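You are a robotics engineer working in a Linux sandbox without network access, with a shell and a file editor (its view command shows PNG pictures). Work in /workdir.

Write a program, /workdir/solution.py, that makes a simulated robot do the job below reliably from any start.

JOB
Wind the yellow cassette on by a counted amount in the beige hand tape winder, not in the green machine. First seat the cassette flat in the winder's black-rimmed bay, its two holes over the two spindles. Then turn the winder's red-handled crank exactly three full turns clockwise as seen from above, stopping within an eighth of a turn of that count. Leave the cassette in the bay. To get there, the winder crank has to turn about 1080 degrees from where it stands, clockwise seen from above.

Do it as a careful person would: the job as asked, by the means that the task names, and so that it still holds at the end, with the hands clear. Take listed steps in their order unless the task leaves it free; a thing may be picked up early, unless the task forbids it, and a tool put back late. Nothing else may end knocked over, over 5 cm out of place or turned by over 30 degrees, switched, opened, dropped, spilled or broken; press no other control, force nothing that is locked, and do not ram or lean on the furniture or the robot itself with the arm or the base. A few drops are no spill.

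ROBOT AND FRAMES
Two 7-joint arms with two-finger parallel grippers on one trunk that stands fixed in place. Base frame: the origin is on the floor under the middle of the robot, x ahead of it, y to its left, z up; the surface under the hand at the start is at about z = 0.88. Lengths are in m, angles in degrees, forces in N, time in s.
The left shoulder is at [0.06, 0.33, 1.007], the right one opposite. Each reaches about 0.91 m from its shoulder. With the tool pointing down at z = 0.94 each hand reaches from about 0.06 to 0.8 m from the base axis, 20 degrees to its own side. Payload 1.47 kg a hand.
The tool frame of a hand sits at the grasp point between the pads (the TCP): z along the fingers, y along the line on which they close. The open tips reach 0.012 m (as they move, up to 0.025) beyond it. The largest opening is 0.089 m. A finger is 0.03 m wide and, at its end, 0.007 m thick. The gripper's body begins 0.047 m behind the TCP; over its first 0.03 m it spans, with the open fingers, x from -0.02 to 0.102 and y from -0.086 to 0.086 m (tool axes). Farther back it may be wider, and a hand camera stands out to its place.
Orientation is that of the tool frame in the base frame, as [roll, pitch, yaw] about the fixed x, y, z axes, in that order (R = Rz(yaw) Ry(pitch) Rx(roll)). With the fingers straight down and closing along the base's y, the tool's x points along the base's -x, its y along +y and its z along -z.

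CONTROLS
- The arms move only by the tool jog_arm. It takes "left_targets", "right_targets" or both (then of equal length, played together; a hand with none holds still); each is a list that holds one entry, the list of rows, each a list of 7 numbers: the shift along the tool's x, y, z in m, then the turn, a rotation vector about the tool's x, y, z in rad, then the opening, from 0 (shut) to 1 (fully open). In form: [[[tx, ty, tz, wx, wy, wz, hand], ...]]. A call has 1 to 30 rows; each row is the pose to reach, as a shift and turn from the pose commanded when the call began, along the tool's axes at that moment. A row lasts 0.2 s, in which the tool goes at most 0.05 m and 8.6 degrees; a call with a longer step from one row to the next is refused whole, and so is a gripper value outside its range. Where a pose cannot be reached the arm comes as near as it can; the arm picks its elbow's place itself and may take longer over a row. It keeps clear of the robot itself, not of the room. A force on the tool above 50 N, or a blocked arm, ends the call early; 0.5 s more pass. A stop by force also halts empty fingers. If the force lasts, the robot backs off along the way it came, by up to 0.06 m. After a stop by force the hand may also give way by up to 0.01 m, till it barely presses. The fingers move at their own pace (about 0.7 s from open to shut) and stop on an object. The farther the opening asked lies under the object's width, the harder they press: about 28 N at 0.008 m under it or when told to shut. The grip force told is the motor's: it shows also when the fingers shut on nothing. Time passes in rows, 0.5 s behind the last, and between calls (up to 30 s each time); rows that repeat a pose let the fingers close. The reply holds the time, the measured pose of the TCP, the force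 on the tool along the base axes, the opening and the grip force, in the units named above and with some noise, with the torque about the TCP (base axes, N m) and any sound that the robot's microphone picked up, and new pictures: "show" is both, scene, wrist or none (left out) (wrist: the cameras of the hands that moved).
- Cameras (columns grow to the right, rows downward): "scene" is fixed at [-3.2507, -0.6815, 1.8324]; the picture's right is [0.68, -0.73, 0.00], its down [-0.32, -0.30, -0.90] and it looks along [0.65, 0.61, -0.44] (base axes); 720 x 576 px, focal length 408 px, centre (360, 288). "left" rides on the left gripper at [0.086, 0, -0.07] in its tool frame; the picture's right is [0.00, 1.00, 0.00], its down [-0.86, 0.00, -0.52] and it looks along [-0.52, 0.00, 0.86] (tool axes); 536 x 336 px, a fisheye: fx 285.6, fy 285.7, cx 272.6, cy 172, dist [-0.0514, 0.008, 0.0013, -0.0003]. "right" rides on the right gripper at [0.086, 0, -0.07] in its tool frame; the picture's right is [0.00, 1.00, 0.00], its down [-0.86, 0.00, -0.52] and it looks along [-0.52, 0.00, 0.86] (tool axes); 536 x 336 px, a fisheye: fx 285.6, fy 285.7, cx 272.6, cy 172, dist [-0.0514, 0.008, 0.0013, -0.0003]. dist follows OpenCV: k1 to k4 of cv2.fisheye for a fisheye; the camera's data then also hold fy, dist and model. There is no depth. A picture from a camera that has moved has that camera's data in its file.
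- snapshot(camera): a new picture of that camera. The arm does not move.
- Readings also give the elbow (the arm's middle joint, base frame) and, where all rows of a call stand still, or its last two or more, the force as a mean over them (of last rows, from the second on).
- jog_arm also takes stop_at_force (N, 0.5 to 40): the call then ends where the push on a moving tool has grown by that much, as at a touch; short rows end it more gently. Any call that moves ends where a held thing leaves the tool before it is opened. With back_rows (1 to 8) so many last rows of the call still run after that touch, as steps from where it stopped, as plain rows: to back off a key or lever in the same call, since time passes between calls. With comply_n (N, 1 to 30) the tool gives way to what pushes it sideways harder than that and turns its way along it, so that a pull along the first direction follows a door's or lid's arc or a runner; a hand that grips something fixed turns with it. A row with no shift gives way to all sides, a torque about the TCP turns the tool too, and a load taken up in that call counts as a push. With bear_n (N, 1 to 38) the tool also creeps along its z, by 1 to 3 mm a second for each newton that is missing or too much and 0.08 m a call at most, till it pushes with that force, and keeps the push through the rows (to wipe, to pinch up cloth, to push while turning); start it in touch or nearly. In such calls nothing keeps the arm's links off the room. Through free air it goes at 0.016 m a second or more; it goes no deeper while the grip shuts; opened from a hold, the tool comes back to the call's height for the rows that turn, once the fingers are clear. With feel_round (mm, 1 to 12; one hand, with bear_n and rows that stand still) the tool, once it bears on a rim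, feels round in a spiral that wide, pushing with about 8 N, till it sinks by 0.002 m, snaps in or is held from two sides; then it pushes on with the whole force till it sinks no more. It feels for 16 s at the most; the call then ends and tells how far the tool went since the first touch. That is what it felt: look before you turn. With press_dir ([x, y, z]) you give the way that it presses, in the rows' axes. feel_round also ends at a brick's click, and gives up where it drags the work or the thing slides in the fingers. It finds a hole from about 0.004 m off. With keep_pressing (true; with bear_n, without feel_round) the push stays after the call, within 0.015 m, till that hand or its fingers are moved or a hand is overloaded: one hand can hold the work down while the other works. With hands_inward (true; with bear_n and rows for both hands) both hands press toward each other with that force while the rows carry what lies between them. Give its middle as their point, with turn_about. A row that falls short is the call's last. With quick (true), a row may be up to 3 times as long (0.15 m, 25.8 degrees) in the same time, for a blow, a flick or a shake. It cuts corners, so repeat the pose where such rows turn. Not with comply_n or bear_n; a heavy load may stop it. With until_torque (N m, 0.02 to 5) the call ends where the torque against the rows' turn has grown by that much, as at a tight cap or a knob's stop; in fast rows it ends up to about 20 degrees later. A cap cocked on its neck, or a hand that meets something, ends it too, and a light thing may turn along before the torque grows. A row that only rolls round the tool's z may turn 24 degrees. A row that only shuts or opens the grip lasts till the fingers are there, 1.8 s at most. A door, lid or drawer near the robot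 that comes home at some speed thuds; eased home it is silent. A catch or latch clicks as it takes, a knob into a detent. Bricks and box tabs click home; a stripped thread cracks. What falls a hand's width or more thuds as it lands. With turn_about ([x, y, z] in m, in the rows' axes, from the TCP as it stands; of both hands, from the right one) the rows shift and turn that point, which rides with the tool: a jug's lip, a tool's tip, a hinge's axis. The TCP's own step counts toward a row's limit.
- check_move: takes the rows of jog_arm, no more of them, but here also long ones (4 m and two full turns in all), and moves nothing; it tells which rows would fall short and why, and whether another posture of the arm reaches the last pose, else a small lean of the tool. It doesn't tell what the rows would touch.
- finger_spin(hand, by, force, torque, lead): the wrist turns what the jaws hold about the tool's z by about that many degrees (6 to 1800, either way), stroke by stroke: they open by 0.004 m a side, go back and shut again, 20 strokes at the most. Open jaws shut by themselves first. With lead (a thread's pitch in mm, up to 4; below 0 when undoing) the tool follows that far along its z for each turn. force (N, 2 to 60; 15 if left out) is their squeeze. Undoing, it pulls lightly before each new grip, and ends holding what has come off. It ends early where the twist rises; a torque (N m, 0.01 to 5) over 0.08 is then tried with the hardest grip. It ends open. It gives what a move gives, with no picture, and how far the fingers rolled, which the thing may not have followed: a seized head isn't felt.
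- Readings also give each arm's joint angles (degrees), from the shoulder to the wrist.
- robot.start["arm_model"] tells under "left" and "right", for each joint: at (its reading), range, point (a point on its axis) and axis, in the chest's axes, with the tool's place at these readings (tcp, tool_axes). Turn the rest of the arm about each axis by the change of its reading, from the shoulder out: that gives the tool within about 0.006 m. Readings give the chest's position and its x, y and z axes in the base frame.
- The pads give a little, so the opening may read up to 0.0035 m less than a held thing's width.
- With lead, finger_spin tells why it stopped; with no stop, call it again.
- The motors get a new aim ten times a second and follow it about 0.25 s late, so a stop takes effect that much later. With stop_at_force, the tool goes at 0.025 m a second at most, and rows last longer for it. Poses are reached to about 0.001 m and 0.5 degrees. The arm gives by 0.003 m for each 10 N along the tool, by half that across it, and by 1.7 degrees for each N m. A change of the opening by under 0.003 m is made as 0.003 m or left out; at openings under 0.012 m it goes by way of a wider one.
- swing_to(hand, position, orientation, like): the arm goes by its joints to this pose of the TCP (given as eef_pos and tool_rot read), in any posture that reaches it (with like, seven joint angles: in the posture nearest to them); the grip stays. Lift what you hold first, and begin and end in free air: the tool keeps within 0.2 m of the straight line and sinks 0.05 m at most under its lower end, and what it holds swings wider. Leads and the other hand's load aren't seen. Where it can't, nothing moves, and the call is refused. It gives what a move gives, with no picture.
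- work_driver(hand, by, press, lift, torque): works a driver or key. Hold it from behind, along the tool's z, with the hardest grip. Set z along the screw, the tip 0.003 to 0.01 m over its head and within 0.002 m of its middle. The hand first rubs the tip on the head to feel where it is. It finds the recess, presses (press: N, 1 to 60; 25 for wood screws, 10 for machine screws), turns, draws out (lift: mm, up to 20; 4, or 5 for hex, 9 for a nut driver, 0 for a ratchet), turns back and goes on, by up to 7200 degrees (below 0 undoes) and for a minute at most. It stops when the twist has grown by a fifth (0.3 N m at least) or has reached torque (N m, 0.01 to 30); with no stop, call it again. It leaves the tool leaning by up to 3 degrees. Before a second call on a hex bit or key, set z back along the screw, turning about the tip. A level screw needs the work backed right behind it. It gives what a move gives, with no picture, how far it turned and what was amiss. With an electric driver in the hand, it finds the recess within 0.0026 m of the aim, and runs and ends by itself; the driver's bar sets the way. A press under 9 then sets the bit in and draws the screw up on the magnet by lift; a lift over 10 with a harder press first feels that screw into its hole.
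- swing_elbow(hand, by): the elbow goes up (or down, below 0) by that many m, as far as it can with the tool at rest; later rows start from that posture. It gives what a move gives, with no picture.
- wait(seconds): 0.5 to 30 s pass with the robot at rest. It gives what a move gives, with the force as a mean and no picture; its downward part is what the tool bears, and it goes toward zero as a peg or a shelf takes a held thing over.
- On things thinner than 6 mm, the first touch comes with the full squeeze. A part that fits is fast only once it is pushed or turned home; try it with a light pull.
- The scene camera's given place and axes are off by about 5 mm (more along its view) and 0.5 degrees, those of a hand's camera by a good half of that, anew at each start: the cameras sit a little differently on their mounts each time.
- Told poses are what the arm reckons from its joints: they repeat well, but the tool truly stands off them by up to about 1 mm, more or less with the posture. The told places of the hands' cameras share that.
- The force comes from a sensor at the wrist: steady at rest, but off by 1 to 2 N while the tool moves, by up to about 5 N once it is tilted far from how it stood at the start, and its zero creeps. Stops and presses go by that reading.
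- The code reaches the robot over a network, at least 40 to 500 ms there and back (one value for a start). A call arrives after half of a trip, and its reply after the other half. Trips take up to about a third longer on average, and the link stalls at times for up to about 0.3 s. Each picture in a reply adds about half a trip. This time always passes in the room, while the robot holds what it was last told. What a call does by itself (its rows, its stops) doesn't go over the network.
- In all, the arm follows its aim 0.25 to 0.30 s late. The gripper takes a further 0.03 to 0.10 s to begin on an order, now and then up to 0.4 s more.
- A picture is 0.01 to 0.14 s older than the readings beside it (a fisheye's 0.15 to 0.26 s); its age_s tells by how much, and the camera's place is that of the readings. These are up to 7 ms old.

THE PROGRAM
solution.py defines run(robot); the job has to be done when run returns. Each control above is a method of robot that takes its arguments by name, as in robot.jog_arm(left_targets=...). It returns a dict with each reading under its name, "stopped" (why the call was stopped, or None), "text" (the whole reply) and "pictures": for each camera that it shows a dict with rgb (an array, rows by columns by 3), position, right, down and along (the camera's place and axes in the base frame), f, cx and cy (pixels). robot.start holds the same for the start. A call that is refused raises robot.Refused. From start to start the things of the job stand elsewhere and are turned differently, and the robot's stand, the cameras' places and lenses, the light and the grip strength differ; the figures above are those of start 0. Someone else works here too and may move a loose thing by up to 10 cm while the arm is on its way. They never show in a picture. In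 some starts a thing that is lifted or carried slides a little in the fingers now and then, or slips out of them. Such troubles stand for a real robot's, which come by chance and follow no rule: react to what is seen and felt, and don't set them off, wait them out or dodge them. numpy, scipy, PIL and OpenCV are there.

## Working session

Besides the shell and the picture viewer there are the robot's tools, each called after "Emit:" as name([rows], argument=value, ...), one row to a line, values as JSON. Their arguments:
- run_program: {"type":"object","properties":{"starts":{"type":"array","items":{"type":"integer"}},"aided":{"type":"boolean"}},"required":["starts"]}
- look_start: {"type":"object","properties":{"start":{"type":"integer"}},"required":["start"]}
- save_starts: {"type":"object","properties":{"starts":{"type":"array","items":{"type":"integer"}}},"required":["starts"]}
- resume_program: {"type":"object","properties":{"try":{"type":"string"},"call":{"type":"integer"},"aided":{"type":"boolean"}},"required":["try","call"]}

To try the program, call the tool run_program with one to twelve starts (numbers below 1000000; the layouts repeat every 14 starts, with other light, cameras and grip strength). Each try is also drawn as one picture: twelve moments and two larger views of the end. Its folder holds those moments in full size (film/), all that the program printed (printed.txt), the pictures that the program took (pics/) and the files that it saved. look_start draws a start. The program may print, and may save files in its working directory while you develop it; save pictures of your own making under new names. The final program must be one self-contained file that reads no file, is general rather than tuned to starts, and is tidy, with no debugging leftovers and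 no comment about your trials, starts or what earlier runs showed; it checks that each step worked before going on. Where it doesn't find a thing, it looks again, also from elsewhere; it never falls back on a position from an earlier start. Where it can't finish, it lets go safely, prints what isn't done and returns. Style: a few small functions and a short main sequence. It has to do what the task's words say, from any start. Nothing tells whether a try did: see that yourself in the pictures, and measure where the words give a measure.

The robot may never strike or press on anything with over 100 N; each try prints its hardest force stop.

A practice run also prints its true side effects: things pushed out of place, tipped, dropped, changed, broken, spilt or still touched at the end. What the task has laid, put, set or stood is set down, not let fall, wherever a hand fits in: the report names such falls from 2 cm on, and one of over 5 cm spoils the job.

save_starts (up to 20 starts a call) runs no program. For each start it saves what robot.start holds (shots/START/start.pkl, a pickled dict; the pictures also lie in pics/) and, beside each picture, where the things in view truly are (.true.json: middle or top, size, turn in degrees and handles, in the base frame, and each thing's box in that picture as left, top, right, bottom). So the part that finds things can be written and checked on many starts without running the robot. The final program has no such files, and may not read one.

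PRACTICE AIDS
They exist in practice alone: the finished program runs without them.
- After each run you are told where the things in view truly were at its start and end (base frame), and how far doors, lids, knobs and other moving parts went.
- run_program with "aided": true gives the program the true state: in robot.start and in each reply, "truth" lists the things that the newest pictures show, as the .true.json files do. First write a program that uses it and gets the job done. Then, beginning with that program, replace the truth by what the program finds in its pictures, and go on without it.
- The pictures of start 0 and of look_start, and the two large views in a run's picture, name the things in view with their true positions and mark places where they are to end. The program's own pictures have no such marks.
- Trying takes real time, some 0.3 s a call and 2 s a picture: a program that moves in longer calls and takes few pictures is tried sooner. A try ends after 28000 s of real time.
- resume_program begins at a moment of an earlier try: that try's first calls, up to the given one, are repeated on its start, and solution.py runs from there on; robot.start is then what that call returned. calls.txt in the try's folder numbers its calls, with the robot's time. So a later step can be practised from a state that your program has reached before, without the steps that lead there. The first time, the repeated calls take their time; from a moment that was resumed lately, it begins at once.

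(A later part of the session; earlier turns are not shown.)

Emit:
run_program(starts=[140,141,142,143,144,145,146])

```text
start 140: the program ran to its end; ended at 210 s after 95 calls; force stops 0; side effects: none; picture: runs/028_start140/film.png
truly, at the start (base frame, m): cassette middle [0.228, 0.071, 0.886], turned -58.0 degrees; winder bay top [0.48, 0.16, 0.92], turned -90.0 degrees; drive duplicator middle [-2.909, 0.585, 0.891], turned -144.0 degrees; winder crank middle [0.475, 0.005, 0.945], turned to 0.0 degrees (shut 0.0, open 360.0); polisher lid middle [0.457, -0.29, 0.94], turned to -0.0 degrees (shut 0.0, open 100.0); cassette middle [0.3, -0.199, 0.886], turned 90.0 degrees; polisher drive hub middle [0.47, -0.29, 0.927], turned to 0.0 degrees (shut 0.0, open 360.0); polisher crank middle [0.47, -0.464, 0.95], turned to 0.0 degrees (shut 0.0, open 360.0)
truly, at the end (base frame, m): cassette middle [0.481, 0.16, 0.926], turned -90.0 degrees; winder bay top [0.48, 0.16, 0.92], turned -90.0 degrees; drive duplicator middle [-2.909, 0.585, 0.891], turned -144.0 degrees; winder crank middle [0.475, 0.005, 0.945], turned to 1079.0 degrees (shut 0.0, open 360.0); polisher crank middle [0.47, -0.464, 0.95], turned to 0.0 degrees (shut 0.0, open 360.0); polisher lid middle [0.457, -0.29, 0.94], turned to -0.0 degrees (shut 0.0, open 100.0); polisher drive hub middle [0.47, -0.29, 0.927], turned to 0.0 degrees (shut 0.0, open 360.0); badge blank middle [0.48, 0.47, 0.882], turned -90.0 degrees; badge blank middle [0.39, 0.47, 0.882], turned -90.0 degrees; cassette middle [0.3, -0.199, 0.886], turned 90.0 degrees; badge blank middle [0.3, 0.47, 0.882], turned -90.0 degrees
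truly, parts that move: winder crank turns from 0 (shut) to 360 (open) degrees: 0 at the start, 0 to 1079 on the way, 1079 at the end; polisher lid turns from 0 (shut) to 100 (open) degrees: -0 at the start, -0 to -0 on the way, -0 at the end; polisher drive hub turns from 0 (shut) to 360 (open) degrees: 0 at the start, 0 to 0 on the way, 0 at the end; polisher crank turns from 0 (shut) to 360 (open) degrees: 0 at the start, 0 to 0 on the way, 0 at the end; winder spindle turns from 0 (shut) to 360 (open) degrees: 0 at the start, 0 to 0 on the way, 0 at the end
Done: the cassette is seated and wound on by three turns.

start 141: the program ran to its end; ended at 254 s after 128 calls; force stops 0; side effects: none; picture: runs/028_start141/film.png
truly, at the start (base frame, m): cassette middle [0.225, -0.074, 0.886], turned -177.0 degrees; winder bay top [0.48, 0.16, 0.92], turned -90.0 degrees; drive duplicator middle [-2.801, 0.554, 0.891], turned -106.0 degrees; winder crank middle [0.475, 0.005, 0.945], turned to 0.0 degrees (shut 0.0, open 360.0); polisher lid middle [0.457, -0.29, 0.94], turned to -0.0 degrees (shut 0.0, open 100.0); polisher drive hub middle [0.47, -0.29, 0.927], turned to 0.0 degrees (shut 0.0, open 360.0); cassette middle [0.3, -0.219, 0.886], turned 90.0 degrees; polisher crank middle [0.47, -0.464, 0.95], turned to 0.0 degrees (shut 0.0, open 360.0)
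truly, at the end (base frame, m): cassette middle [0.48, 0.159, 0.926], turned -90.0 degrees; winder bay top [0.48, 0.16, 0.92], turned -90.0 degrees; drive duplicator middle [-2.801, 0.554, 0.891], turned -106.0 degrees; winder crank middle [0.476, 0.005, 0.945], turned to 1078.2 degrees (shut 0.0, open 360.0); polisher crank middle [0.47, -0.464, 0.95], turned to 0.0 degrees (shut 0.0, open 360.0); polisher lid middle [0.457, -0.29, 0.94], turned to -0.0 degrees (shut 0.0, open 100.0); polisher drive hub middle [0.47, -0.29, 0.927], turned to 0.0 degrees (shut 0.0, open 360.0); badge blank middle [0.48, 0.47, 0.882], turned -90.0 degrees; badge blank middle [0.39, 0.47, 0.882], turned -90.0 degrees; cassette middle [0.3, -0.219, 0.886], turned 90.0 degrees; badge blank middle [0.3, 0.47, 0.882], turned -90.0 degrees
truly, parts that move: winder crank turns from 0 (shut) to 360 (open) degrees: 0 at the start, -0.9 to 1078.2 on the way, 1078.2 at the end; polisher lid turns from 0 (shut) to 100 (open) degrees: -0 at the start, -0 to -0 on the way, -0 at the end; polisher drive hub turns from 0 (shut) to 360 (open) degrees: 0 at the start, 0 to 0 on the way, 0 at the end; polisher crank turns from 0 (shut) to 360 (open) degrees: 0 at the start, 0 to 0 on the way, 0 at the end; winder spindle turns from 0 (shut) to 360 (open) degrees: 0 at the start, -0.9 to 183.2 on the way, 183.2 at the end
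Done: the cassette is seated and wound on by three turns.

start 142: the program ran to its end; ended at 232 s after 112 calls; force stops 0; side effects: none; picture: runs/028_start142/film.png
truly, at the start (base frame, m): cassette middle [0.468, 0.312, 0.886], turned 158.0 degrees; winder bay top [0.53, 0.16, 0.92], turned -90.0 degrees; winder crank middle [0.525, 0.005, 0.945], turned to 0.0 degrees (shut 0.0, open 360.0); cassette middle [0.35, 0.097, 0.886], turned 90.0 degrees; polisher lid middle [0.507, -0.29, 0.94], turned to -0.0 degrees (shut 0.0, open 100.0); polisher drive hub middle [0.52, -0.29, 0.927], turned to 0.0 degrees (shut 0.0, open 360.0); badge blank middle [0.35, 0.47, 0.882], turned -90.0 degrees; badge blank middle [0.44, 0.47, 0.882], turned -90.0 degrees; badge blank middle [0.53, 0.47, 0.882], turned -90.0 degrees
truly, at the end (base frame, m): cassette middle [0.53, 0.16, 0.926], turned -90.0 degrees; winder bay top [0.53, 0.16, 0.92], turned -90.0 degrees; winder crank middle [0.526, 0.005, 0.945], turned to 1078.9 degrees (shut 0.0, open 360.0); cassette middle [0.35, 0.097, 0.886], turned 90.0 degrees; polisher crank middle [0.52, -0.464, 0.95], turned to 0.0 degrees (shut 0.0, open 360.0); badge blank middle [0.53, 0.47, 0.882], turned -90.0 degrees; polisher lid middle [0.507, -0.29, 0.94], turned to -0.0 degrees (shut 0.0, open 100.0); badge blank middle [0.44, 0.47, 0.882], turned -90.0 degrees; polisher drive hub middle [0.52, -0.29, 0.927], turned to 0.0 degrees (shut 0.0, open 360.0); badge blank middle [0.35, 0.47, 0.882], turned -90.0 degrees
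truly, parts that move: winder crank turns from 0 (shut) to 360 (open) degrees: 0 at the start, 0 to 1078.9 on the way, 1078.9 at the end; polisher lid turns from 0 (shut) to 100 (open) degrees: -0 at the start, -0 to -0 on the way, -0 at the end; polisher drive hub turns from 0 (shut) to 360 (open) degrees: 0 at the start, 0 to 0 on the way, 0 at the end; polisher crank turns from 0 (shut) to 360 (open) degrees: 0 at the start, 0 to 0 on the way, 0 at the end; winder spindle turns from 0 (shut) to 360 (open) degrees: 0 at the start, 0 to 183.6 on the way, 183.6 at the end; badge press ram slides from 0 (shut) to 78 (open) mm: -0 at the start, -0 to -0 on the way, -0 at the end; badge press lever turns from 0 (shut) to 60 (open) degrees: -0 at the start, -0 to -0 on the way, -0 at the end
Done: the cassette is seated and wound on by three turns.

start 143: the program ran to its end; ended at 176 s after 94 calls; force stops 0; side effects: none; picture: runs/028_start143/film.png
truly, at the start (base frame, m): cassette middle [0.295, 0.238, 0.886], turned 170.0 degrees; winder bay top [0.48, 0.16, 0.92], turned -90.0 degrees; drive duplicator middle [-2.798, 0.602, 0.891], turned -114.0 degrees; winder crank middle [0.475, 0.005, 0.945], turned to 0.0 degrees (shut 0.0, open 360.0); cassette middle [0.3, 0.093, 0.886], turned 90.0 degrees; polisher lid middle [0.457, -0.29, 0.94], turned to -0.0 degrees (shut 0.0, open 100.0); polisher drive hub middle [0.47, -0.29, 0.927], turned to 0.0 degrees (shut 0.0, open 360.0); badge blank middle [0.39, 0.47, 0.882], turned -90.0 degrees; badge blank middle [0.3, 0.47, 0.882], turned -90.0 degrees
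truly, at the end (base frame, m): cassette middle [0.48, 0.159, 0.926], turned -90.0 degrees; winder bay top [0.48, 0.16, 0.92], turned -90.0 degrees; drive duplicator middle [-2.798, 0.602, 0.891], turned -114.0 degrees; winder crank middle [0.476, 0.005, 0.945], turned to 1078.7 degrees (shut 0.0, open 360.0); cassette middle [0.3, 0.093, 0.886], turned 90.0 degrees; polisher crank middle [0.47, -0.464, 0.95], turned to 0.0 degrees (shut 0.0, open 360.0); polisher lid middle [0.457, -0.29, 0.94], turned to -0.0 degrees (shut 0.0, open 100.0); badge blank middle [0.48, 0.47, 0.882], turned -90.0 degrees; polisher drive hub middle [0.47, -0.29, 0.927], turned to 0.0 degrees (shut 0.0, open 360.0); badge blank middle [0.39, 0.47, 0.882], turned -90.0 degrees; badge blank middle [0.3, 0.47, 0.882], turned -90.0 degrees
truly, parts that move: winder crank turns from 0 (shut) to 360 (open) degrees: 0 at the start, 0 to 1078.7 on the way, 1078.7 at the end; polisher lid turns from 0 (shut) to 100 (open) degrees: -0 at the start, -0 to -0 on the way, -0 at the end; polisher drive hub turns from 0 (shut) to 360 (open) degrees: 0 at the start, 0 to 0 on the way, 0 at the end; polisher crank turns from 0 (shut) to 360 (open) degrees: 0 at the start, 0 to 0 on the way, 0 at the end; winder spindle turns from 0 (shut) to 360 (open) degrees: 0 at the start, 0 to 182.1 on the way, 182.1 at the end
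Done: the cassette is seated and wound on by three turns.

start 144: the program ran to its end; ended at 373 s after 182 calls; force stops 0; side effects: none; picture: runs/028_start144/film.png
truly, at the start (base frame, m): cassette middle [0.381, 0.327, 0.886], turned 82.0 degrees; winder bay top [0.48, 0.16, 0.92], turned -90.0 degrees; winder crank middle [0.475, 0.005, 0.945], turned to 0.0 degrees (shut 0.0, open 360.0); polisher lid middle [0.457, -0.29, 0.94], turned to -0.0 degrees (shut 0.0, open 100.0); polisher drive hub middle [0.47, -0.29, 0.927], turned to 0.0 degrees (shut 0.0, open 360.0); cassette middle [0.3, 0.145, 0.886], turned 90.0 degrees; badge blank middle [0.3, 0.47, 0.882], turned -90.0 degrees; polisher crank middle [0.47, -0.464, 0.95], turned to 0.0 degrees (shut 0.0, open 360.0); badge blank middle [0.39, 0.47, 0.882], turned -90.0 degrees; badge blank middle [0.48, 0.47, 0.882], turned -90.0 degrees
truly, at the end (base frame, m): cassette middle [0.48, 0.161, 0.926], turned -90.0 degrees; winder bay top [0.48, 0.16, 0.92], turned -90.0 degrees; winder crank middle [0.476, 0.005, 0.945], turned to 1077.6 degrees (shut 0.0, open 360.0); cassette middle [0.3, 0.145, 0.886], turned 90.0 degrees; polisher crank middle [0.47, -0.464, 0.95], turned to 0.0 degrees (shut 0.0, open 360.0); polisher lid middle [0.457, -0.29, 0.94], turned to -0.0 degrees (shut 0.0, open 100.0); polisher drive hub middle [0.47, -0.29, 0.927], turned to 0.0 degrees (shut 0.0, open 360.0); badge blank middle [0.48, 0.47, 0.882], turned -90.0 degrees; badge blank middle [0.39, 0.47, 0.882], turned -90.0 degrees; badge blank middle [0.3, 0.47, 0.882], turned -90.0 degrees
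truly, parts that move: winder crank turns from 0 (shut) to 360 (open) degrees: 0 at the start, -1.9 to 1077.6 on the way, 1077.6 at the end; polisher lid turns from 0 (shut) to 100 (open) degrees: -0 at the start, -0 to -0 on the way, -0 at the end; polisher drive hub turns from 0 (shut) to 360 (open) degrees: 0 at the start, 0 to 0 on the way, 0 at the end; polisher crank turns from 0 (shut) to 360 (open) degrees: 0 at the start, 0 to 0 on the way, 0 at the end; winder spindle turns from 0 (shut) to 360 (open) degrees: 0 at the start, 0 to 0 on the way, 0 at the end; badge press ram slides from 0 (shut) to 78 (open) mm: -0 at the start, -0 to -0 on the way, -0 at the end; badge press lever turns from 0 (shut) to 60 (open) degrees: -0 at the start, -0 to -0 on the way, -0 at the end
Done: the cassette is seated and wound on by three turns.

start 145: the program ran to its end; ended at 184 s after 95 calls; force stops 0; side effects: none; picture: runs/028_start145/film.png
truly, at the start (base frame, m): cassette middle [0.354, 0.201, 0.886], turned -173.0 degrees; winder bay top [0.53, 0.11, 0.92], turned -90.0 degrees; winder crank middle [0.525, -0.045, 0.945], turned to 0.0 degrees (shut 0.0, open 360.0); cassette middle [0.35, 0.045, 0.886], turned 90.0 degrees; polisher lid middle [0.507, -0.34, 0.94], turned to -0.0 degrees (shut 0.0, open 100.0); polisher drive hub middle [0.52, -0.34, 0.927], turned to 0.0 degrees (shut 0.0, open 360.0); badge blank middle [0.35, 0.42, 0.882], turned -90.0 degrees; badge blank middle [0.44, 0.42, 0.882], turned -90.0 degrees; badge blank middle [0.53, 0.42, 0.882], turned -90.0 degrees
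truly, at the end (base frame, m): cassette middle [0.53, 0.11, 0.926], turned -90.0 degrees; winder bay top [0.53, 0.11, 0.92], turned -90.0 degrees; winder crank middle [0.525, -0.045, 0.945], turned to 1079.4 degrees (shut 0.0, open 360.0); cassette middle [0.35, 0.045, 0.886], turned 90.0 degrees; polisher crank middle [0.52, -0.514, 0.95], turned to 0.0 degrees (shut 0.0, open 360.0); polisher lid middle [0.507, -0.34, 0.94], turned to -0.0 degrees (shut 0.0, open 100.0); polisher drive hub middle [0.52, -0.34, 0.927], turned to 0.0 degrees (shut 0.0, open 360.0); badge blank middle [0.53, 0.42, 0.882], turned -90.0 degrees; badge blank middle [0.44, 0.42, 0.882], turned -90.0 degrees; badge blank middle [0.35, 0.42, 0.882], turned -90.0 degrees
truly, parts that move: winder crank turns from 0 (shut) to 360 (open) degrees: 0 at the start, 0 to 1079.4 on the way, 1079.4 at the end; polisher lid turns from 0 (shut) to 100 (open) degrees: -0 at the start, -0 to -0 on the way, -0 at the end; polisher drive hub turns from 0 (shut) to 360 (open) degrees: 0 at the start, 0 to 0 on the way, 0 at the end; polisher crank turns from 0 (shut) to 360 (open) degrees: 0 at the start, 0 to 0 on the way, 0 at the end; winder spindle turns from 0 (shut) to 360 (open) degrees: 0 at the start, 0 to 0 on the way, 0 at the end
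Done: the cassette is seated and wound on by three turns.

start 146: the program ran to its end; ended at 189 s after 96 calls; force stops 0; side effects: none; picture: runs/028_start146/film.png
truly, at the start (base frame, m): cassette middle [0.269, 0.233, 0.886], turned -78.0 degrees; winder bay top [0.48, 0.16, 0.92], turned -90.0 degrees; drive duplicator middle [-2.797, 0.46, 0.891], turned -78.0 degrees; winder crank middle [0.475, 0.005, 0.945], turned to 0.0 degrees (shut 0.0, open 360.0); polisher lid middle [0.457, -0.29, 0.94], turned to -0.0 degrees (shut 0.0, open 100.0); polisher drive hub middle [0.47, -0.29, 0.927], turned to 0.0 degrees (shut 0.0, open 360.0); cassette middle [0.3, 0.059, 0.886], turned 90.0 degrees; badge blank middle [0.3, 0.47, 0.882], turned -90.0 degrees; badge blank middle [0.39, 0.47, 0.882], turned -90.0 degrees; polisher crank middle [0.47, -0.464, 0.95], turned to 0.0 degrees (shut 0.0, open 360.0); badge blank middle [0.48, 0.47, 0.882], turned -90.0 degrees
truly, at the end (base frame, m): cassette middle [0.48, 0.16, 0.926], turned -90.0 degrees; winder bay top [0.48, 0.16, 0.92], turned -90.0 degrees; drive duplicator middle [-2.797, 0.46, 0.891], turned -78.0 degrees; winder crank middle [0.476, 0.005, 0.945], turned to 1078.0 degrees (shut 0.0, open 360.0); cassette middle [0.3, 0.059, 0.886], turned 90.0 degrees; polisher crank middle [0.47, -0.464, 0.95], turned to 0.0 degrees (shut 0.0, open 360.0); polisher lid middle [0.457, -0.29, 0.94], turned to -0.0 degrees (shut 0.0, open 100.0); polisher drive hub middle [0.47, -0.29, 0.927], turned to 0.0 degrees (shut 0.0, open 360.0); badge blank middle [0.48, 0.47, 0.882], turned -90.0 degrees; badge blank middle [0.39, 0.47, 0.882], turned -90.0 degrees; badge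 blank middle [0.3, 0.47, 0.882], turned -90.0 degrees
truly, parts that move: winder crank turns from 0 (shut) to 360 (open) degrees: 0 at the start, 0 to 1078 on the way, 1078 at the end; polisher lid turns from 0 (shut) to 100 (open) degrees: -0 at the start, -0 to -0 on the way, -0 at the end; polisher drive hub turns from 0 (shut) to 360 (open) degrees: 0 at the start, 0 to 0 on the way, 0 at the end; polisher crank turns from 0 (shut) to 360 (open) degrees: 0 at the start, 0 to 0 on the way, 0 at the end; winder spindle turns from 0 (shut) to 360 (open) degrees: 0 at the start, 0 to 0 on the way, 0 at the end
Done: the cassette is seated and wound on by three turns.
```

```bash
cd /workdir && md5sum solution.py && wc -l solution.py && ls runs | tail -20 && cat runs/028_start144/printed.txt && cat runs/028_start144/calls.txt | cut -c1-200
```

```text
df3700689d7b88a4897efbe46683f620  solution.py
579 solution.py
021_start12
022_start12
023_start12
024_start12
025_start12
026_start10
026_start11
026_start13
026_start3
026_start4
026_start5
026_start6
026_start9
028_start140
028_start141
028_start142
028_start143
028_start144
028_start145
028_start146
Done: the cassette is seated and wound on by three turns.
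1 3.5 s jog_arm
2 8.0 s jog_arm
3 8.3 s snapshot
4 11.9 s jog_arm
5 12.2 s snapshot
6 15.9 s jog_arm
7 16.2 s snapshot
8 18.2 s jog_arm
9 19.6 s jog_arm
10 24.6 s jog_arm
11 27.9 s jog_arm
12 29.3 s jog_arm
13 31.1 s jog_arm
14 32.5 s jog_arm
15 34.1 s jog_arm
16 34.4 s snapshot
17 42.2 s jog_arm
18 42.4 s snapshot
19 50.1 s jog_arm
20 50.3 s snapshot
21 59.0 s jog_arm
22 59.3 s snapshot
23 62.6 s jog_arm
24 66.0 s jog_arm
25 69.2 s jog_arm
26 70.4 s jog_arm
27 70.7 s snapshot
28 75.0 s jog_arm
29 75.3 s snapshot
30 77.3 s jog_arm
31 79.0 s jog_arm
32 79.2 s snapshot
33 82.3 s jog_arm
34 84.3 s jog_arm
35 85.5 s jog_arm
36 85.8 s snapshot
37 90.2 s jog_arm
38 90.4 s snapshot
39 95.5 s jog_arm
40 97.2 s jog_arm
41 98.7 s jog_arm
42 100.3 s jog_arm
43 101.9 s jog_arm
44 102.1 s snapshot
45 104.3 s jog_arm
46 104.5 s snapshot
47 107.8 s jog_arm
48 109.6 s jog_arm
49 110.8 s jog_arm
50 111.0 s snapshot
51 115.4 s jog_arm
52 115.7 s snapshot
53 120.9 s jog_arm
54 122.2 s jog_arm
55 123.9 s jog_arm
56 125.8 s jog_arm
57 127.2 s jog_arm
58 128.8 s jog_arm
59 129.1 s snapshot
60 131.2 s jog_arm
61 131.5 s snapshot
62 134.7 s jog_arm
63 136.6 s jog_arm
64 137.8 s jog_arm
65 138.1 s snapshot
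66 142.4 s jog_arm
67 142.7 s snapshot
68 147.8 s jog_arm
69 149.5 s jog_arm
70 151.3 s jog_arm
71 152.6 s jog_arm
72 154.2 s jog_arm
73 154.5 s snapshot
74 156.5 s jog_arm
75 156.7 s snapshot
76 160.0 s jog_arm
77 162.0 s jog_arm
78 163.2 s jog_arm
79 163.4 s snapshot
80 167.9 s jog_arm
81 168.2 s snapshot
82 173.3 s jog_arm
83 174.7 s jog_arm
84 176.1 s jog_arm
85 177.6 s jog_arm
86 179.2 s jog_arm
87 179.4 s snapshot
88 181.6 s jog_arm
89 181.8 s snapshot
90 185.1 s jog_arm
91 187.1 s jog_arm
92 188.2 s jog_arm
93 188.6 s snapshot
94 192.9 s jog_arm
95 193.1 s snapshot
96 198.4 s jog_arm
97 199.8 s jog_arm
98 201.2 s jog_arm
99 202.6 s jog_arm
100 204.2 s jog_arm
101 204.5 s snapshot
102 206.6 s jog_arm
103 206.8 s snapshot
104 210.1 s jog_arm
105 211.8 s jog_arm
106 213.0 s jog_arm
107 213.3 s snapshot
108 217.7 s jog_arm
109 217.9 s snapshot
110 223.1 s jog_arm
111 224.5 s jog_arm
112 226.1 s jog_arm
113 230.9 s jog_arm
114 231.1 s snapshot
115 232.7 s jog_arm
116 237.0 s jog_arm
117 238.4 s jog_arm
118 239.8 s jog_arm
119 241.4 s jog_arm
120 241.6 s snapshot
121 243.9 s jog_arm
122 244.1 s snapshot
123 245.9 s jog_arm
124 249.3 s jog_arm
125 252.7 s jog_arm
126 254.1 s jog_arm
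127 255.7 s jog_arm
128 259.1 s jog_arm
129 262.4 s jog_arm
130 263.8 s jog_arm
131 265.2 s jog_arm
132 265.4 s snapshot
133 268.9 s jog_arm
134 272.4 s jog_arm
135 273.8 s jog_arm
136 275.4 s jog_arm
137 278.8 s jog_arm
138 282.1 s jog_arm
139 283.6 s jog_arm
140 285.0 s jog_arm
141 285.4 s snapshot
142 288.9 s jog_arm
143 292.3 s jog_arm
144 293.8 s jog_arm
145 295.2 s jog_arm
146 298.8 s jog_arm
147 302.0 s jog_arm
148 303.4 s jog_arm
149 304.8 s jog_arm
150 305.0 s snapshot
151 308.5 s jog_arm
152 311.9 s jog_arm
153 313.3 s jog_arm
154 314.9 s jog_arm
155 318.4 s jog_arm
156 321.7 s jog_arm
157 323.7 s jog_arm
158 325.1 s jog_arm
159 325.4 s snapshot
160 329.0 s jog_arm
161 332.4 s jog_arm
162 333.8 s jog_arm
163 335.4 s jog_arm
164 338.9 s jog_arm
165 342.2 s jog_arm
166 343.8 s jog_arm
167 345.1 s jog_arm
168 345.5 s snapshot
169 349.1 s jog_arm
170 352.5 s jog_arm
171 353.9 s jog_arm
172 355.5 s jog_arm
173 360.9 s jog_arm
174 362.9 s jog_arm
175 364.3 s jog_arm
176 364.5 s snapshot
177 366.2 s jog_arm
178 367.5 s jog_arm
179 369.7 s jog_arm
180 369.9 s snapshot
181 371.6 s jog_arm
182 373.2 s jog_arm
```

```bash
cd /workdir && cat solution.py
```

```text
"""Seat the yellow cassette in the hand winder's bay and turn its crank three times clockwise.

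Poses are 4 x 4 matrices in the base frame; lengths are in m and angles in degrees.
Bay frame: origin in the middle of its floor, x toward the crank, y toward the spindles' side.
Cassette frame: origin in the middle of its top face, y away from the tape edge.
"""
from itertools import chain, cycle

import cv2
import numpy as np
from numpy.linalg import inv, norm
from scipy.optimize import least_squares
from scipy.spatial.transform import Rotation

WIND, TOLERANCE = 1080.0, 45.0
BENCH_Z = 0.88
WINDER_HEIGHT = 0.04
THICKNESS, WIDTH = 0.012, 0.064                 # of the cassette
GRIP_DEPTH = 0.008                              # fingertips below the cassette's top
PIVOT = np.array([0.128, -0.005, 0.0])          # the crank's axis in the bay frame
CRANK_RADIUS, HANDLE_WIDTH, HANDLE_TOP = 0.04, 0.018, 0.052
OPEN = 0.089
WRIST_LIMIT = 150.0                             # beyond it the arm would swing its elbow down


class Failed(Exception):
    """A step of the job could not be done."""


# ---------------------------------------------------------------- geometry

def frame(x=0.0, y=0.0, z=0.0, roll=0.0, pitch=0.0, yaw=0.0):
    pose = np.eye(4)
    pose[:3, :3] = Rotation.from_euler("xyz", [roll, pitch, yaw], degrees=True).as_matrix()
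    pose[:3, 3] = x, y, z
    return pose


def pointing_down(x=0.0, y=0.0, z=0.0, yaw=0.0):
    return frame(x, y, z, roll=180.0, yaw=yaw)


def raised(pose, height):
    return frame(z=height) @ pose


def apply(pose, points):
    return np.asarray(points) @ pose[:3, :3].T + pose[:3, 3]


def wrap(angle):
    return (angle + 180.0) % 360.0 - 180.0


def heading(vector):
    return np.degrees(np.arctan2(vector[1], vector[0]))


def rotvec(pose):
    return Rotation.from_matrix(pose[:3, :3]).as_rotvec()


def gap(a, b):
    """Distance and angle between two poses."""
    return norm(a[:3, 3] - b[:3, 3]), np.degrees(norm(rotvec(inv(a) @ b)))


def between(a, b, part):
    """The pose that lies this part of the way from a to b."""
    pose = a + part * (b - a)
    pose[:3, :3] = a[:3, :3] @ Rotation.from_rotvec(part * rotvec(inv(a) @ b)).as_matrix()
    return pose


def tip_reach(opening):
    """How far the fingertips reach beyond the TCP."""
    return np.interp(opening, [0, 0.015, 0.045, 0.064, 0.08, OPEN],
                     [0.0246, 0.0256, 0.0238, 0.0206, 0.016, 0.0126])


# ---------------------------------------------------------------- edge models
# Rows: x, y, the normal toward the brighter side, the height of the wall on that edge,
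# and the colour channel in which the edge stands out.

RED, GREEN, BLUE = range(3)


def outline(corners, bright_inside, height=0.0, channel=GREEN):
    """Edge points along a polygon whose corners run anticlockwise."""
    rows = []
    for a, b in zip(np.array(corners), np.roll(corners, -1, axis=0)):
        along = (b - a) / norm(b - a)
        normal = np.array([-along[1], along[0]]) * (1 if bright_inside else -1)
        for s in np.linspace(0.004, norm(b - a) - 0.004, max(2, int(norm(b - a) / 0.004))):
            rows.append([*(a + s * along), *normal, height, channel])
    return rows


def box(x0, x1, y0, y1):
    return [(x0, y0), (x1, y0), (x1, y1), (x0, y1)]


def slot(half_length, y, radius):
    """Edge points round a dark slot with round ends."""
    normals = [(np.cos(a), np.sin(a)) for a in np.radians(np.arange(10, 360, 20))]
    spine = [(np.sign(nx) * half_length, nx, ny) for nx, ny in normals]
    spine += [(x, 0, ny) for x in np.linspace(-0.8, 0.8, 10) * half_length for ny in (1, -1)]
    return [[x + radius * nx, y + radius * ny, nx, ny, 0.0, GREEN] for x, nx, ny in spine]


BAY_EDGES = np.array(
    outline(box(-0.0565, 0.0565, -0.0379, 0.0379), False, height=0.0037)        # rim, outside
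    + outline(box(-0.0526, 0.0526, -0.0341, 0.0341), True, height=0.0037)       # rim, inside
    + outline(box(-0.022, 0.022, -0.065, -0.047), False, height=0.001))         # counter
CASSETTE_EDGES = np.array(
    outline(box(-0.045, 0.045, -0.0126, 0.0278), True, channel=BLUE)            # label
    + outline([(-0.029, -0.0296), (0.029, -0.0296), (0.026, -0.0176), (-0.026, -0.0176)], False)
    + slot(0.0225, 0.003, 0.0075))                                              # window


# ---------------------------------------------------------------- vision

def project(pic, mount, points):
    """Pixels of base-frame points in a fisheye picture; mount corrects the camera's told place."""
    camera = np.eye(4)
    camera[:3] = np.column_stack([pic["right"], pic["down"], pic["along"], pic["position"]])
    d = apply(inv(camera @ mount), points)
    r = np.hypot(d[..., 0], d[..., 1]) + 1e-12
    theta = np.arctan2(r, d[..., 2])
    scale = theta * np.polyval([*pic["dist"][::-1], 1.0], theta ** 2) / r
    return d[..., :2] * scale[..., None] * [pic["f"], pic["fy"]] + [pic["cx"], pic["cy"]]


def sample(pic, pixels):
    """Smoothed red, green and blue at a grid of pixels."""
    smooth = cv2.GaussianBlur(pic["rgb"].astype(np.float32), (0, 0), 0.7)
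    values = cv2.remap(smooth, pixels.astype(np.float32), None, cv2.INTER_CUBIC,
                       borderMode=cv2.BORDER_REPLICATE)
    return np.moveaxis(values.clip(0) + 5.0, -1, 0)


def match_edges(pic, mount, edges, pose, reach):
    """Model points with their edge in the picture within reach: points, pixels, normals."""
    index = np.arange(len(edges))
    points, normals = (np.c_[edges[:, k:k + 2], 0 * index] for k in (0, 2))
    wall_seen = np.sum((apply(inv(pose), pic["position"]) - points) * normals, axis=1) > 0
    points[:, 2] = np.where(wall_seen, 0.0, edges[:, 4])
    pixels, out, side = (project(pic, mount, apply(pose, points + 1e-4 * step))
                         for step in (0, normals, np.cross(normals, [0, 0, 1])))
    across = (side - pixels)[:, ::-1] * [1, -1]
    across *= np.sign(np.sum(across * (out - pixels), axis=1, keepdims=True))
    across /= norm(across, axis=1, keepdims=True) + 1e-12
    steps = np.arange(-reach - 1, reach + 1.1, 0.5)
    profile = sample(pic, pixels[:, None] + steps[:, None] * across[:, None])[edges[:, 5].astype(int), index]
    slope = (profile[:, 2:] - profile[:, :-2]) / profile.max(axis=1, keepdims=True)
    peak = (slope[:, 1:-1] > np.maximum(slope[:, :-2], slope[:, 2:])) & (slope[:, 1:-1] > 0.03)
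    best = 1 + (peak * np.sqrt(slope[:, 1:-1].clip(0)) / (1 + (steps[2:-2] / reach) ** 2)).argmax(axis=1)
    a, b, c = (slope[index, best + k] for k in (-1, 0, 1))
    shift = steps[best + 1] + 0.25 * (a - c) / np.minimum(a - 2 * b + c, -1e-6)
    good = peak.any(axis=1) & np.all((pixels > 3) & (pixels < np.array(pic["rgb"].shape[1::-1]) - 4), axis=1)
    return points[good], (pixels + shift[:, None] * across)[good], across[good]


def fit(pics, mount, edges, pose, reach, tilt=0.0, calibrate=False):
    """Refine a pose that is right within reach; with calibrate, the camera's mount too.

    Gives the pose, the mount and the share of the edge points that agree with them.
    """
    spread = np.array([0.01, 0.01, 0.01, tilt, tilt, 10.0]
                      + [calibrate * s for s in (0.004, 0.004, 0.008, 0.3, 0.3, 0.3)])
    pixels_wide = reach * pics[0]["f"] / norm(pose[:3, 3] - pics[0]["position"])

    def state(x):
        return pose @ frame(*(x * spread)[:6]), mount @ frame(*(x * spread)[6:])

    def errors(x):
        p, m = state(x)
        return np.concatenate([np.sum((project(pic, m, apply(p, points)) - pixels) * across, axis=1)
                               for pic, (points, pixels, across) in zip(pics, matches)])

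    def cost(x):
        e = errors(x) / (width / 5)
        return np.r_[np.sign(e) * np.sqrt(np.log1p(e * e)), x]

    x = np.zeros(12)
    for width in np.rint(np.geomspace(max(pixels_wide, 3), 2, 6)):
        matches = [match_edges(pic, state(x)[1], edges, state(x)[0], width) for pic in pics]
        x = least_squares(cost, x, max_nfev=6).x
    return *state(x), np.sum(np.abs(errors(x)) < 1.0) / (len(edges) * len(pics))


def candidates(pic, mount, edges, z, count=4, cell=0.002):
    """The likeliest level poses of an edge model at height z, from a plan view of the picture."""
    x, y = np.meshgrid(np.arange(0.05, 0.85, cell), np.arange(-0.5, 0.7, cell))
    grid = np.dstack([x, y, np.full_like(x, z)])
    plan = np.log(sample(pic, project(pic, mount, grid)) + 15.0)
    half = int(norm(edges[:, :2], axis=1).max() / cell) + 3
    yaws, scores = np.arange(0, 360, 5), []
    for yaw in yaws:
        kernels = np.zeros((3, 2 * half + 1, 2 * half + 1), np.float32)
        for sign in (1, -1):
            spots = (edges[:, :2] + sign * cell * edges[:, 2:4]) @ frame(yaw=yaw)[:2, :2].T
            column, row = np.rint(spots / cell + half).astype(int).T
            np.add.at(kernels, (edges[:, 5].astype(int), row, column), sign)
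        scores.append(sum(cv2.filter2D(p, -1, k) for p, k in zip(plan, kernels) if k.any()))
    best, best_yaw = np.max(scores, axis=0), yaws[np.argmax(scores, axis=0)]
    for _ in range(count):
        at = np.unravel_index(best.argmax(), best.shape)
        yield frame(*grid[at], yaw=best_yaw[at])
        best[np.hypot(x - x[at], y - y[at]) < 0.04] = -np.inf


def see_bay(pic, mount):
    """The bay's pose in a picture, or None."""
    for guess in candidates(pic, mount, BAY_EDGES, BENCH_Z + WINDER_HEIGHT + 0.002):
        pose, _, share = fit([pic], mount, BAY_EDGES, guess, 0.005)
        if share > 0.75:
            return pose
    return None


def calibrate_on_bay(pics, rough):
    """The bay's pose and the camera's mount from several views of the bay."""
    for guess in chain([rough], (see_bay(pic, np.eye(4)) for pic in pics)):
        if guess is not None:
            bay, mount, share = fit(pics, np.eye(4), BAY_EDGES, guess, 0.012, calibrate=True)
            if share > 0.72:
                return bay, mount
    raise Failed("the bay could not be measured")


def is_yellow(pic, mount, cassette):
    """Whether a cassette's shell is yellow, taking its label as white."""
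    spots = [[(x, y, 0) for x in (-0.042, -0.038, -0.034, 0.034, 0.038, 0.042)] for y in (-0.022, -0.005)]
    red, green, blue = sample(pic, project(pic, mount, apply(cassette, spots)))
    shell_red, shell_blue = (np.mean(c[0] / green[0]) / np.median(c[1] / green[1]) for c in (red, blue))
    return shell_blue < 0.8 and shell_red < 1.4


def check_cassette(pic, mount, guess):
    """The pose of the yellow cassette if it lies near the guess, or None."""
    roughs = (fit([pic], mount, CASSETTE_EDGES, guess, reach, tilt)[0] for reach, tilt in ((0.004, 1), (0.008, 5)))
    pose, _, share = max((fit([pic], mount, CASSETTE_EDGES, rough, 0.002, tilt=3.0) for rough in roughs),
                         key=lambda result: result[2])
    return pose if share > 0.7 and is_yellow(pic, mount, pose) else None


def see_cassette(pic, mount, levels):
    """The yellow cassette's pose anywhere in a picture, lying on one of these levels, or None."""
    for level in levels:
        for guess in candidates(pic, mount, CASSETTE_EDGES, level + THICKNESS):
            pose = check_cassette(pic, mount, guess)
            if pose is not None:
                return pose
    return None


def see_handle(pic, mount, bay):
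    """The red handle's bearing round the crank's axis in the bay frame, or None."""
    angles = np.radians(np.arange(360.0))
    circle = PIVOT + CRANK_RADIUS * np.c_[np.cos(angles), np.sin(angles), np.zeros(360)]
    axis = np.array([circle + [0, 0, HANDLE_TOP - depth] for depth in (0.007, 0.015, 0.023)])
    red, green, _ = sample(pic, project(pic, mount, apply(bay, axis)))
    hits = np.exp(1j * angles[np.all(red > 2.2 * green, axis=0)])
    if len(hits) < 10 or abs(hits.mean()) < 0.95:
        return None
    return np.degrees(np.angle(hits.mean()))


# ---------------------------------------------------------------- the arm

class Hand:
    """One arm with its gripper and camera."""

    def __init__(self, robot, side):
        self.robot, self.side = robot, side
        self.shoulder = np.array(robot.start["arm_model"][side]["point"][0])
        self.mount = np.eye(4)
        self.asked = OPEN
        self.read(robot.start)
        self.aim = self.pose

    def read(self, reply):
        self.pose = frame(*reply[self.side + "_eef_pos"], *reply[self.side + "_tool_rot"])
        self.opening = reply[self.side + "_opening"]
        self.wrist = reply[self.side + "_joint angles"][6] * (1 if self.side == "left" else -1)
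        self.torque = np.array(reply[self.side + "_ft_torque"])
        self.stopped = reply["stopped"]

    def look(self):
        return self.robot.snapshot(camera=self.side)["pictures"][self.side]

    def bearing(self, pose):
        return heading(pose[:3, 3] - self.shoulder)

    def wrist_at(self, pose):
        """The last joint's angle at a downward pose, with the elbow up."""
        return wrap(heading(pose[:3, 0]) - self.bearing(pose))

    def nearest(self, pose):
        """The downward pose or the same turned half round, whichever the wrist is nearer to."""
        return min((pose, pose @ frame(yaw=180)), key=lambda option: abs(self.wrist_at(option) - self.wrist))

    def follow(self, poses, **options):
        """Go through the poses, a row each; False if the arm was stopped or fell short."""
        for chunk in np.array_split(poses, (len(poses) + 22) // 23):
            rows = [np.r_[step[:3, 3], rotvec(step), self.asked / OPEN].tolist()
                    for step in inv(self.aim) @ chunk]
            self.read(self.robot.jog_arm(**{self.side + "_targets": [rows]}, **options))
            if self.stopped or norm(self.pose[:3, 3] - chunk[-1][:3, 3]) > 0.01:
                self.aim = self.pose
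                return False
            self.aim = between(chunk[-1], self.pose, 0.2)       # keeps the reckoned aim from drifting
        return True

    def move(self, goal, step=0.03, around=None, **options):
        """Go to a pose, straight or in an arc around a point, turning the way the wrist has room."""
        start = self.aim
        expected = self.wrist_at(goal) - self.wrist + self.bearing(goal) - self.bearing(start)
        turn = expected + wrap(heading(goal[:3, 0]) - heading(start[:3, 0]) - expected)
        lean = gap(frame(yaw=turn) @ start, goal)[1]
        length = gap(start, goal)[0] * (1 if around is None else 2)
        count = int(max(length / step, (abs(turn) + lean) / 7.5)) + 1
        poses = []
        for part in np.arange(1, count + 1) / count:
            pose = between(frame(yaw=part * turn) @ start, frame(yaw=(part - 1) * turn) @ goal, part)
            pose[:3, 3] = start[:3, 3] + part * (goal - start)[:3, 3]
            if around is not None:
                a, b = (complex(*(end[:2, 3] - around[:2])) for end in (start, goal))
                spiral = a * (b / a) ** part
                pose[:2, 3] = around[:2] + [spiral.real, spiral.imag]
            poses.append(pose)
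        return self.follow(poses + [goal], **options)

    def travel(self, goal, height, around=None):
        """Go to a pose, crossing over at no less than this TCP height."""
        up, over = (raised(pose, max(0.0, height - pose[2, 3])) for pose in (self.aim, goal))
        return ((up[2, 3] < self.aim[2, 3] + 0.005 or self.move(up)) and self.move(over, around=around)
                and (over[2, 3] <= goal[2, 3] or self.move(goal)))

    def feel(self, goal, step=0.001):
        """Creep to a pose; True if the hand touched something before it got there."""
        return not self.move(goal, step=step, stop_at_force=3.0)

    def press(self, force, way=(0.0, 0.0, 0.0)):
        """Bear on what the hand touches while it goes some way, then draw back; gives the torque felt."""
        unloaded, goal = self.torque, frame(*way) @ self.aim
        self.follow([between(self.aim, goal, part) for part in np.linspace(-0.5, 1, 15).clip(0)], bear_n=force)
        torque = self.torque - unloaded
        self.move(raised(self.aim, 0.04))
        self.aim = self.pose
        return torque

    def grip(self, opening):
        self.asked = opening
        self.follow([self.aim] * 2)

    def holds(self, width):
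        return self.asked < width - 0.006 and -0.004 < self.opening - width < 0.003

    def let_go(self, opening, rise):
        self.grip(opening)
        self.move(raised(self.aim, rise))


# ---------------------------------------------------------------- the job

def require(condition, complaint):
    if not condition:
        raise Failed(complaint)


def park(hand):
    """Take the idle arm out to its own side."""
    goal = pointing_down(0.3, 1.4 * hand.shoulder[1], max(hand.pose[2, 3], BENCH_Z + 0.3))
    goal = goal @ frame(yaw=-(hand.bearing(goal) + 0.8 * hand.wrist))
    require(hand.move(goal), "the idle arm could not be taken out of the way")


def overviews(hand):
    """Pictures of the bench: from above the hand's place, then from several others."""
    places = [pointing_down(x, y, BENCH_Z + 0.3, yaw) for x, y, yaw in
              ((0.35, 0.25, -90), (0.5, 0.15, 0), (0.35, 0.0, 90), (0.28, 0.05, -175), (0.35, -0.15, -90))]
    place = pointing_down(*hand.aim[:2, 3], BENCH_Z + 0.25, heading(hand.aim[:3, 0]))
    for place in [place] + sorted(places, key=lambda pose: abs(hand.wrist_at(pose) - hand.wrist)):
        if hand.travel(place, BENCH_Z + 0.16):
            yield hand.look()


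def find_bay(hand, pictures):
    for pic in chain(pictures, overviews(hand)):
        bay = see_bay(pic, hand.mount)
        if bay is not None:
            return bay
    raise Failed("the winder's bay was not found")


def measure_bay(hand, bay):
    """Measure the bay and calibrate the camera: three views round it, then a touch on its floor."""
    views = [bay @ pointing_down(z=0.1, yaw=yaw) for yaw in (0, 90, 180, 270)]
    views = sorted(sorted(views, key=lambda pose: abs(hand.wrist_at(pose)))[:3], key=hand.wrist_at)
    pics = [hand.look() for view in views if hand.travel(view, view[2, 3])]
    require(len(pics) == 3, "the hand could not be brought over the bay")
    bay, mount = calibrate_on_bay(pics, bay)
    floor = hand.nearest(bay @ pointing_down(0, -0.016, tip_reach(0)))
    hand.grip(0.0)
    require(hand.move(raised(floor, 0.03)) and hand.feel(raised(floor, -0.03)), "the bay's floor was not felt")
    error = hand.pose[2, 3] - floor[2, 3]
    hand.mount = frame(*(error * pics[0][axis][2] for axis in ("right", "down", "along"))) @ mount
    hand.move(raised(hand.aim, 0.05))
    hand.grip(OPEN)
    return raised(bay, error)


def find_cassette(hand, bay):
    for pic in overviews(hand):
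        cassette = see_cassette(pic, hand.mount, (bay[2, 3] - WINDER_HEIGHT, bay[2, 3]))
        if cassette is not None:
            return cassette
    raise Failed("the yellow cassette was not found")


def choose_grasp(hand, cassette, bay, shift):
    """The way round to grip that suits the wrist at both ends and keeps the camera off the crank."""
    def cost(grasp):
        pick_wrist, bay_wrist = hand.wrist_at(cassette @ grasp), hand.wrist_at(bay @ grasp)
        camera = apply(inv(bay) @ cassette @ grasp, [0.07, 0, 0])
        return (abs(pick_wrist - bay_wrist) + 100 * max(0, abs(pick_wrist) - WRIST_LIMIT, abs(bay_wrist) - WRIST_LIMIT)
                + 1e4 * max(0, 0.12 - norm((camera - PIVOT)[:2])))

    return min((pointing_down(shift, 0, tip_reach(WIDTH) - GRIP_DEPTH, yaw) for yaw in (0, 180)), key=cost)


def make_room(hand, cassette, distance):
    """After a touch: feel which side is blocked, and drag the cassette away from it by its top."""
    away = np.cross(hand.press(8.0), [0, 0, 1])
    top = pointing_down(*cassette[:3, 3] + [0, 0, tip_reach(0)], heading(hand.aim[:3, 0]))
    hand.grip(0.0)
    if hand.move(raised(top, hand.aim[2, 3] - top[2, 3])) and hand.feel(raised(top, -0.01), step=0.002):
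        hand.press(5.0, distance * away / (norm(away) + 0.01))


def reach_down(hand, cassette, grasp, bay):
    """Lower the open hand to the grasp or to a touch, looking on the way; gives the cassette's pose, or None."""
    hand.grip(WIDTH + 0.012)
    if not hand.travel(cassette @ raised(grasp, 0.09), bay[2, 3] + 0.09):
        return None
    for height, step in ((0.018, 0.005), (0.0, 0.001)):
        cassette = check_cassette(hand.look(), hand.mount, cassette)
        if cassette is None or hand.feel(cassette @ raised(grasp, height), step):
            break
    return cassette


def pick(hand, bay):
    """Find the cassette and grip it across its width; gives its pose in the tool's frame."""
    shift, shifts = 0.0, cycle((0.0, 0.025, -0.025))
    for _ in range(12):
        cassette = find_cassette(hand, bay)
        grasp = choose_grasp(hand, cassette, bay, shift)
        cassette = reach_down(hand, cassette, grasp, bay)
        if cassette is None:
            continue
        short = gap(hand.pose, cassette @ grasp)[0]
        if hand.stopped and short > 0.002:
            make_room(hand, cassette, min(0.012 + 0.75 * short, 0.036))
            shift = next(shifts)
            continue
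        hand.grip(WIDTH - 0.009)
        if hand.holds(WIDTH):
            return inv(grasp)
        set_down(hand)
    raise Failed("the cassette could not be picked up")


def in_hand(hand, held):
    """The held cassette's pose in the tool's frame, as the camera now shows it."""
    cassette = check_cassette(hand.look(), hand.mount, hand.pose @ held)
    return held if cassette is None else inv(hand.pose) @ cassette


def put_in(hand, held, bay):
    """Carry the held cassette round the crank and lower it into the bay till it bears."""
    seat = raised(bay, THICKNESS)
    above = raised(seat @ inv(held), 0.025)
    if not hand.travel(above, above[2, 3], around=apply(bay, PIVOT)):
        return
    for dx, dy in 0.0012 * np.array([(0, 0), (0, 1), (0, -1), (1, 0), (-1, 0)]):
        if not hand.holds(WIDTH):
            return
        held = in_hand(hand, held)
        goal = seat @ frame(dx, dy) @ inv(held)
        hand.move(raised(goal, 0.015))
        hand.feel(raised(goal, -0.003))
        if (hand.pose @ held)[2, 3] < seat[2, 3] + 0.004:
            return
        hand.move(raised(goal, 0.02))


def set_down(hand):
    """Open the hand and draw back; a cassette that is still held is first lowered till it bears."""
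    if hand.holds(WIDTH):
        hand.feel(raised(hand.aim, -0.12))
    hand.let_go(WIDTH + 0.012, 0.07)


def is_seated(hand, bay):
    """Whether the camera shows the cassette inside the rim, with all its corners down."""
    seat = raised(bay, THICKNESS)
    cassette = check_cassette(hand.look(), hand.mount, seat)
    if cassette is None:
        return False
    corners = np.c_[box(-0.05, 0.05, -WIDTH / 2, WIDTH / 2), np.zeros(4)]
    return bool(np.all(np.abs(apply(inv(seat) @ cassette, corners) - corners) < [0.007, 0.007, 0.003]))


def seat_cassette(hand, bay):
    """Pick and place the cassette until it is seen seated."""
    for _ in range(8):
        put_in(hand, pick(hand, bay), bay)
        set_down(hand)
        if is_seated(hand, bay):
            return
    raise Failed("the cassette is not seated in the bay")


def handle_angle(hand, bay):
    for pic in chain([hand.look()], overviews(hand)):
        angle = see_handle(pic, hand.mount, bay)
        if angle is not None:
            return angle
    raise Failed("the crank's red handle was not found")


def wind(hand, bay):
    """Turn the crank in strokes: the wrist turns with the handle, and goes back open."""
    def on_handle(angle, flip):
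        return bay @ frame(*PIVOT, yaw=angle) @ pointing_down(CRANK_RADIUS, 0, HANDLE_TOP + 0.004, flip)

    clear = bay[2, 3] + HANDLE_TOP + 0.04
    require(hand.travel(hand.nearest(bay @ pointing_down(*PIVOT[:2], 0.13)), clear),
            "the hand could not be brought over the crank")
    angle = handle_angle(hand, bay)
    end = angle - WIND
    hand.grip(0.04)
    for _ in range(15):
        if angle - end < 5:
            break
        flip = max((0, 180), key=lambda yaw: wrap(hand.wrist_at(on_handle(angle, yaw)) + 180 - WRIST_LIMIT))
        stroke = min(angle - end, 185, hand.wrist_at(on_handle(angle, flip)) + WRIST_LIMIT - 15)
        require(hand.travel(on_handle(angle, flip), clear), "the hand could not be brought to the crank's handle")
        hand.grip(HANDLE_WIDTH - 0.008)
        if hand.holds(HANDLE_WIDTH):
            angles = np.linspace(angle, angle - stroke, int(stroke / 7.5) + 2)[1:]
            hand.follow([on_handle(a, flip) for a in angles], stop_at_force=40.0)
        hand.let_go(0.04, 0.036)
        angle += wrap(handle_angle(hand, bay) - angle + stroke / 2) - stroke / 2
    require(abs(angle - end) < TOLERANCE, f"the crank has turned {WIND + end - angle:.0f} of {WIND:.0f} degrees")


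def check_bay(hand, bay):
    """Look once more that the cassette has stayed in the bay."""
    hand.grip(OPEN)
    hand.travel(hand.nearest(bay @ pointing_down(z=0.1)), bay[2, 3] + 0.1)
    require(is_seated(hand, bay), "the cassette is no longer seen seated in the bay")


def run(robot):
    hand = Hand(robot, "left")
    try:
        park(Hand(robot, "right"))
        bay = measure_bay(hand, find_bay(hand, [robot.start["pictures"][side] for side in ("left", "right")]))
        seat_cassette(hand, bay)
        wind(hand, bay)
        check_bay(hand, bay)
        print("Done: the cassette is seated and wound on by three turns.")
    except (Failed, robot.Refused) as error:
        print("Not done:", error)
    set_down(hand)
```

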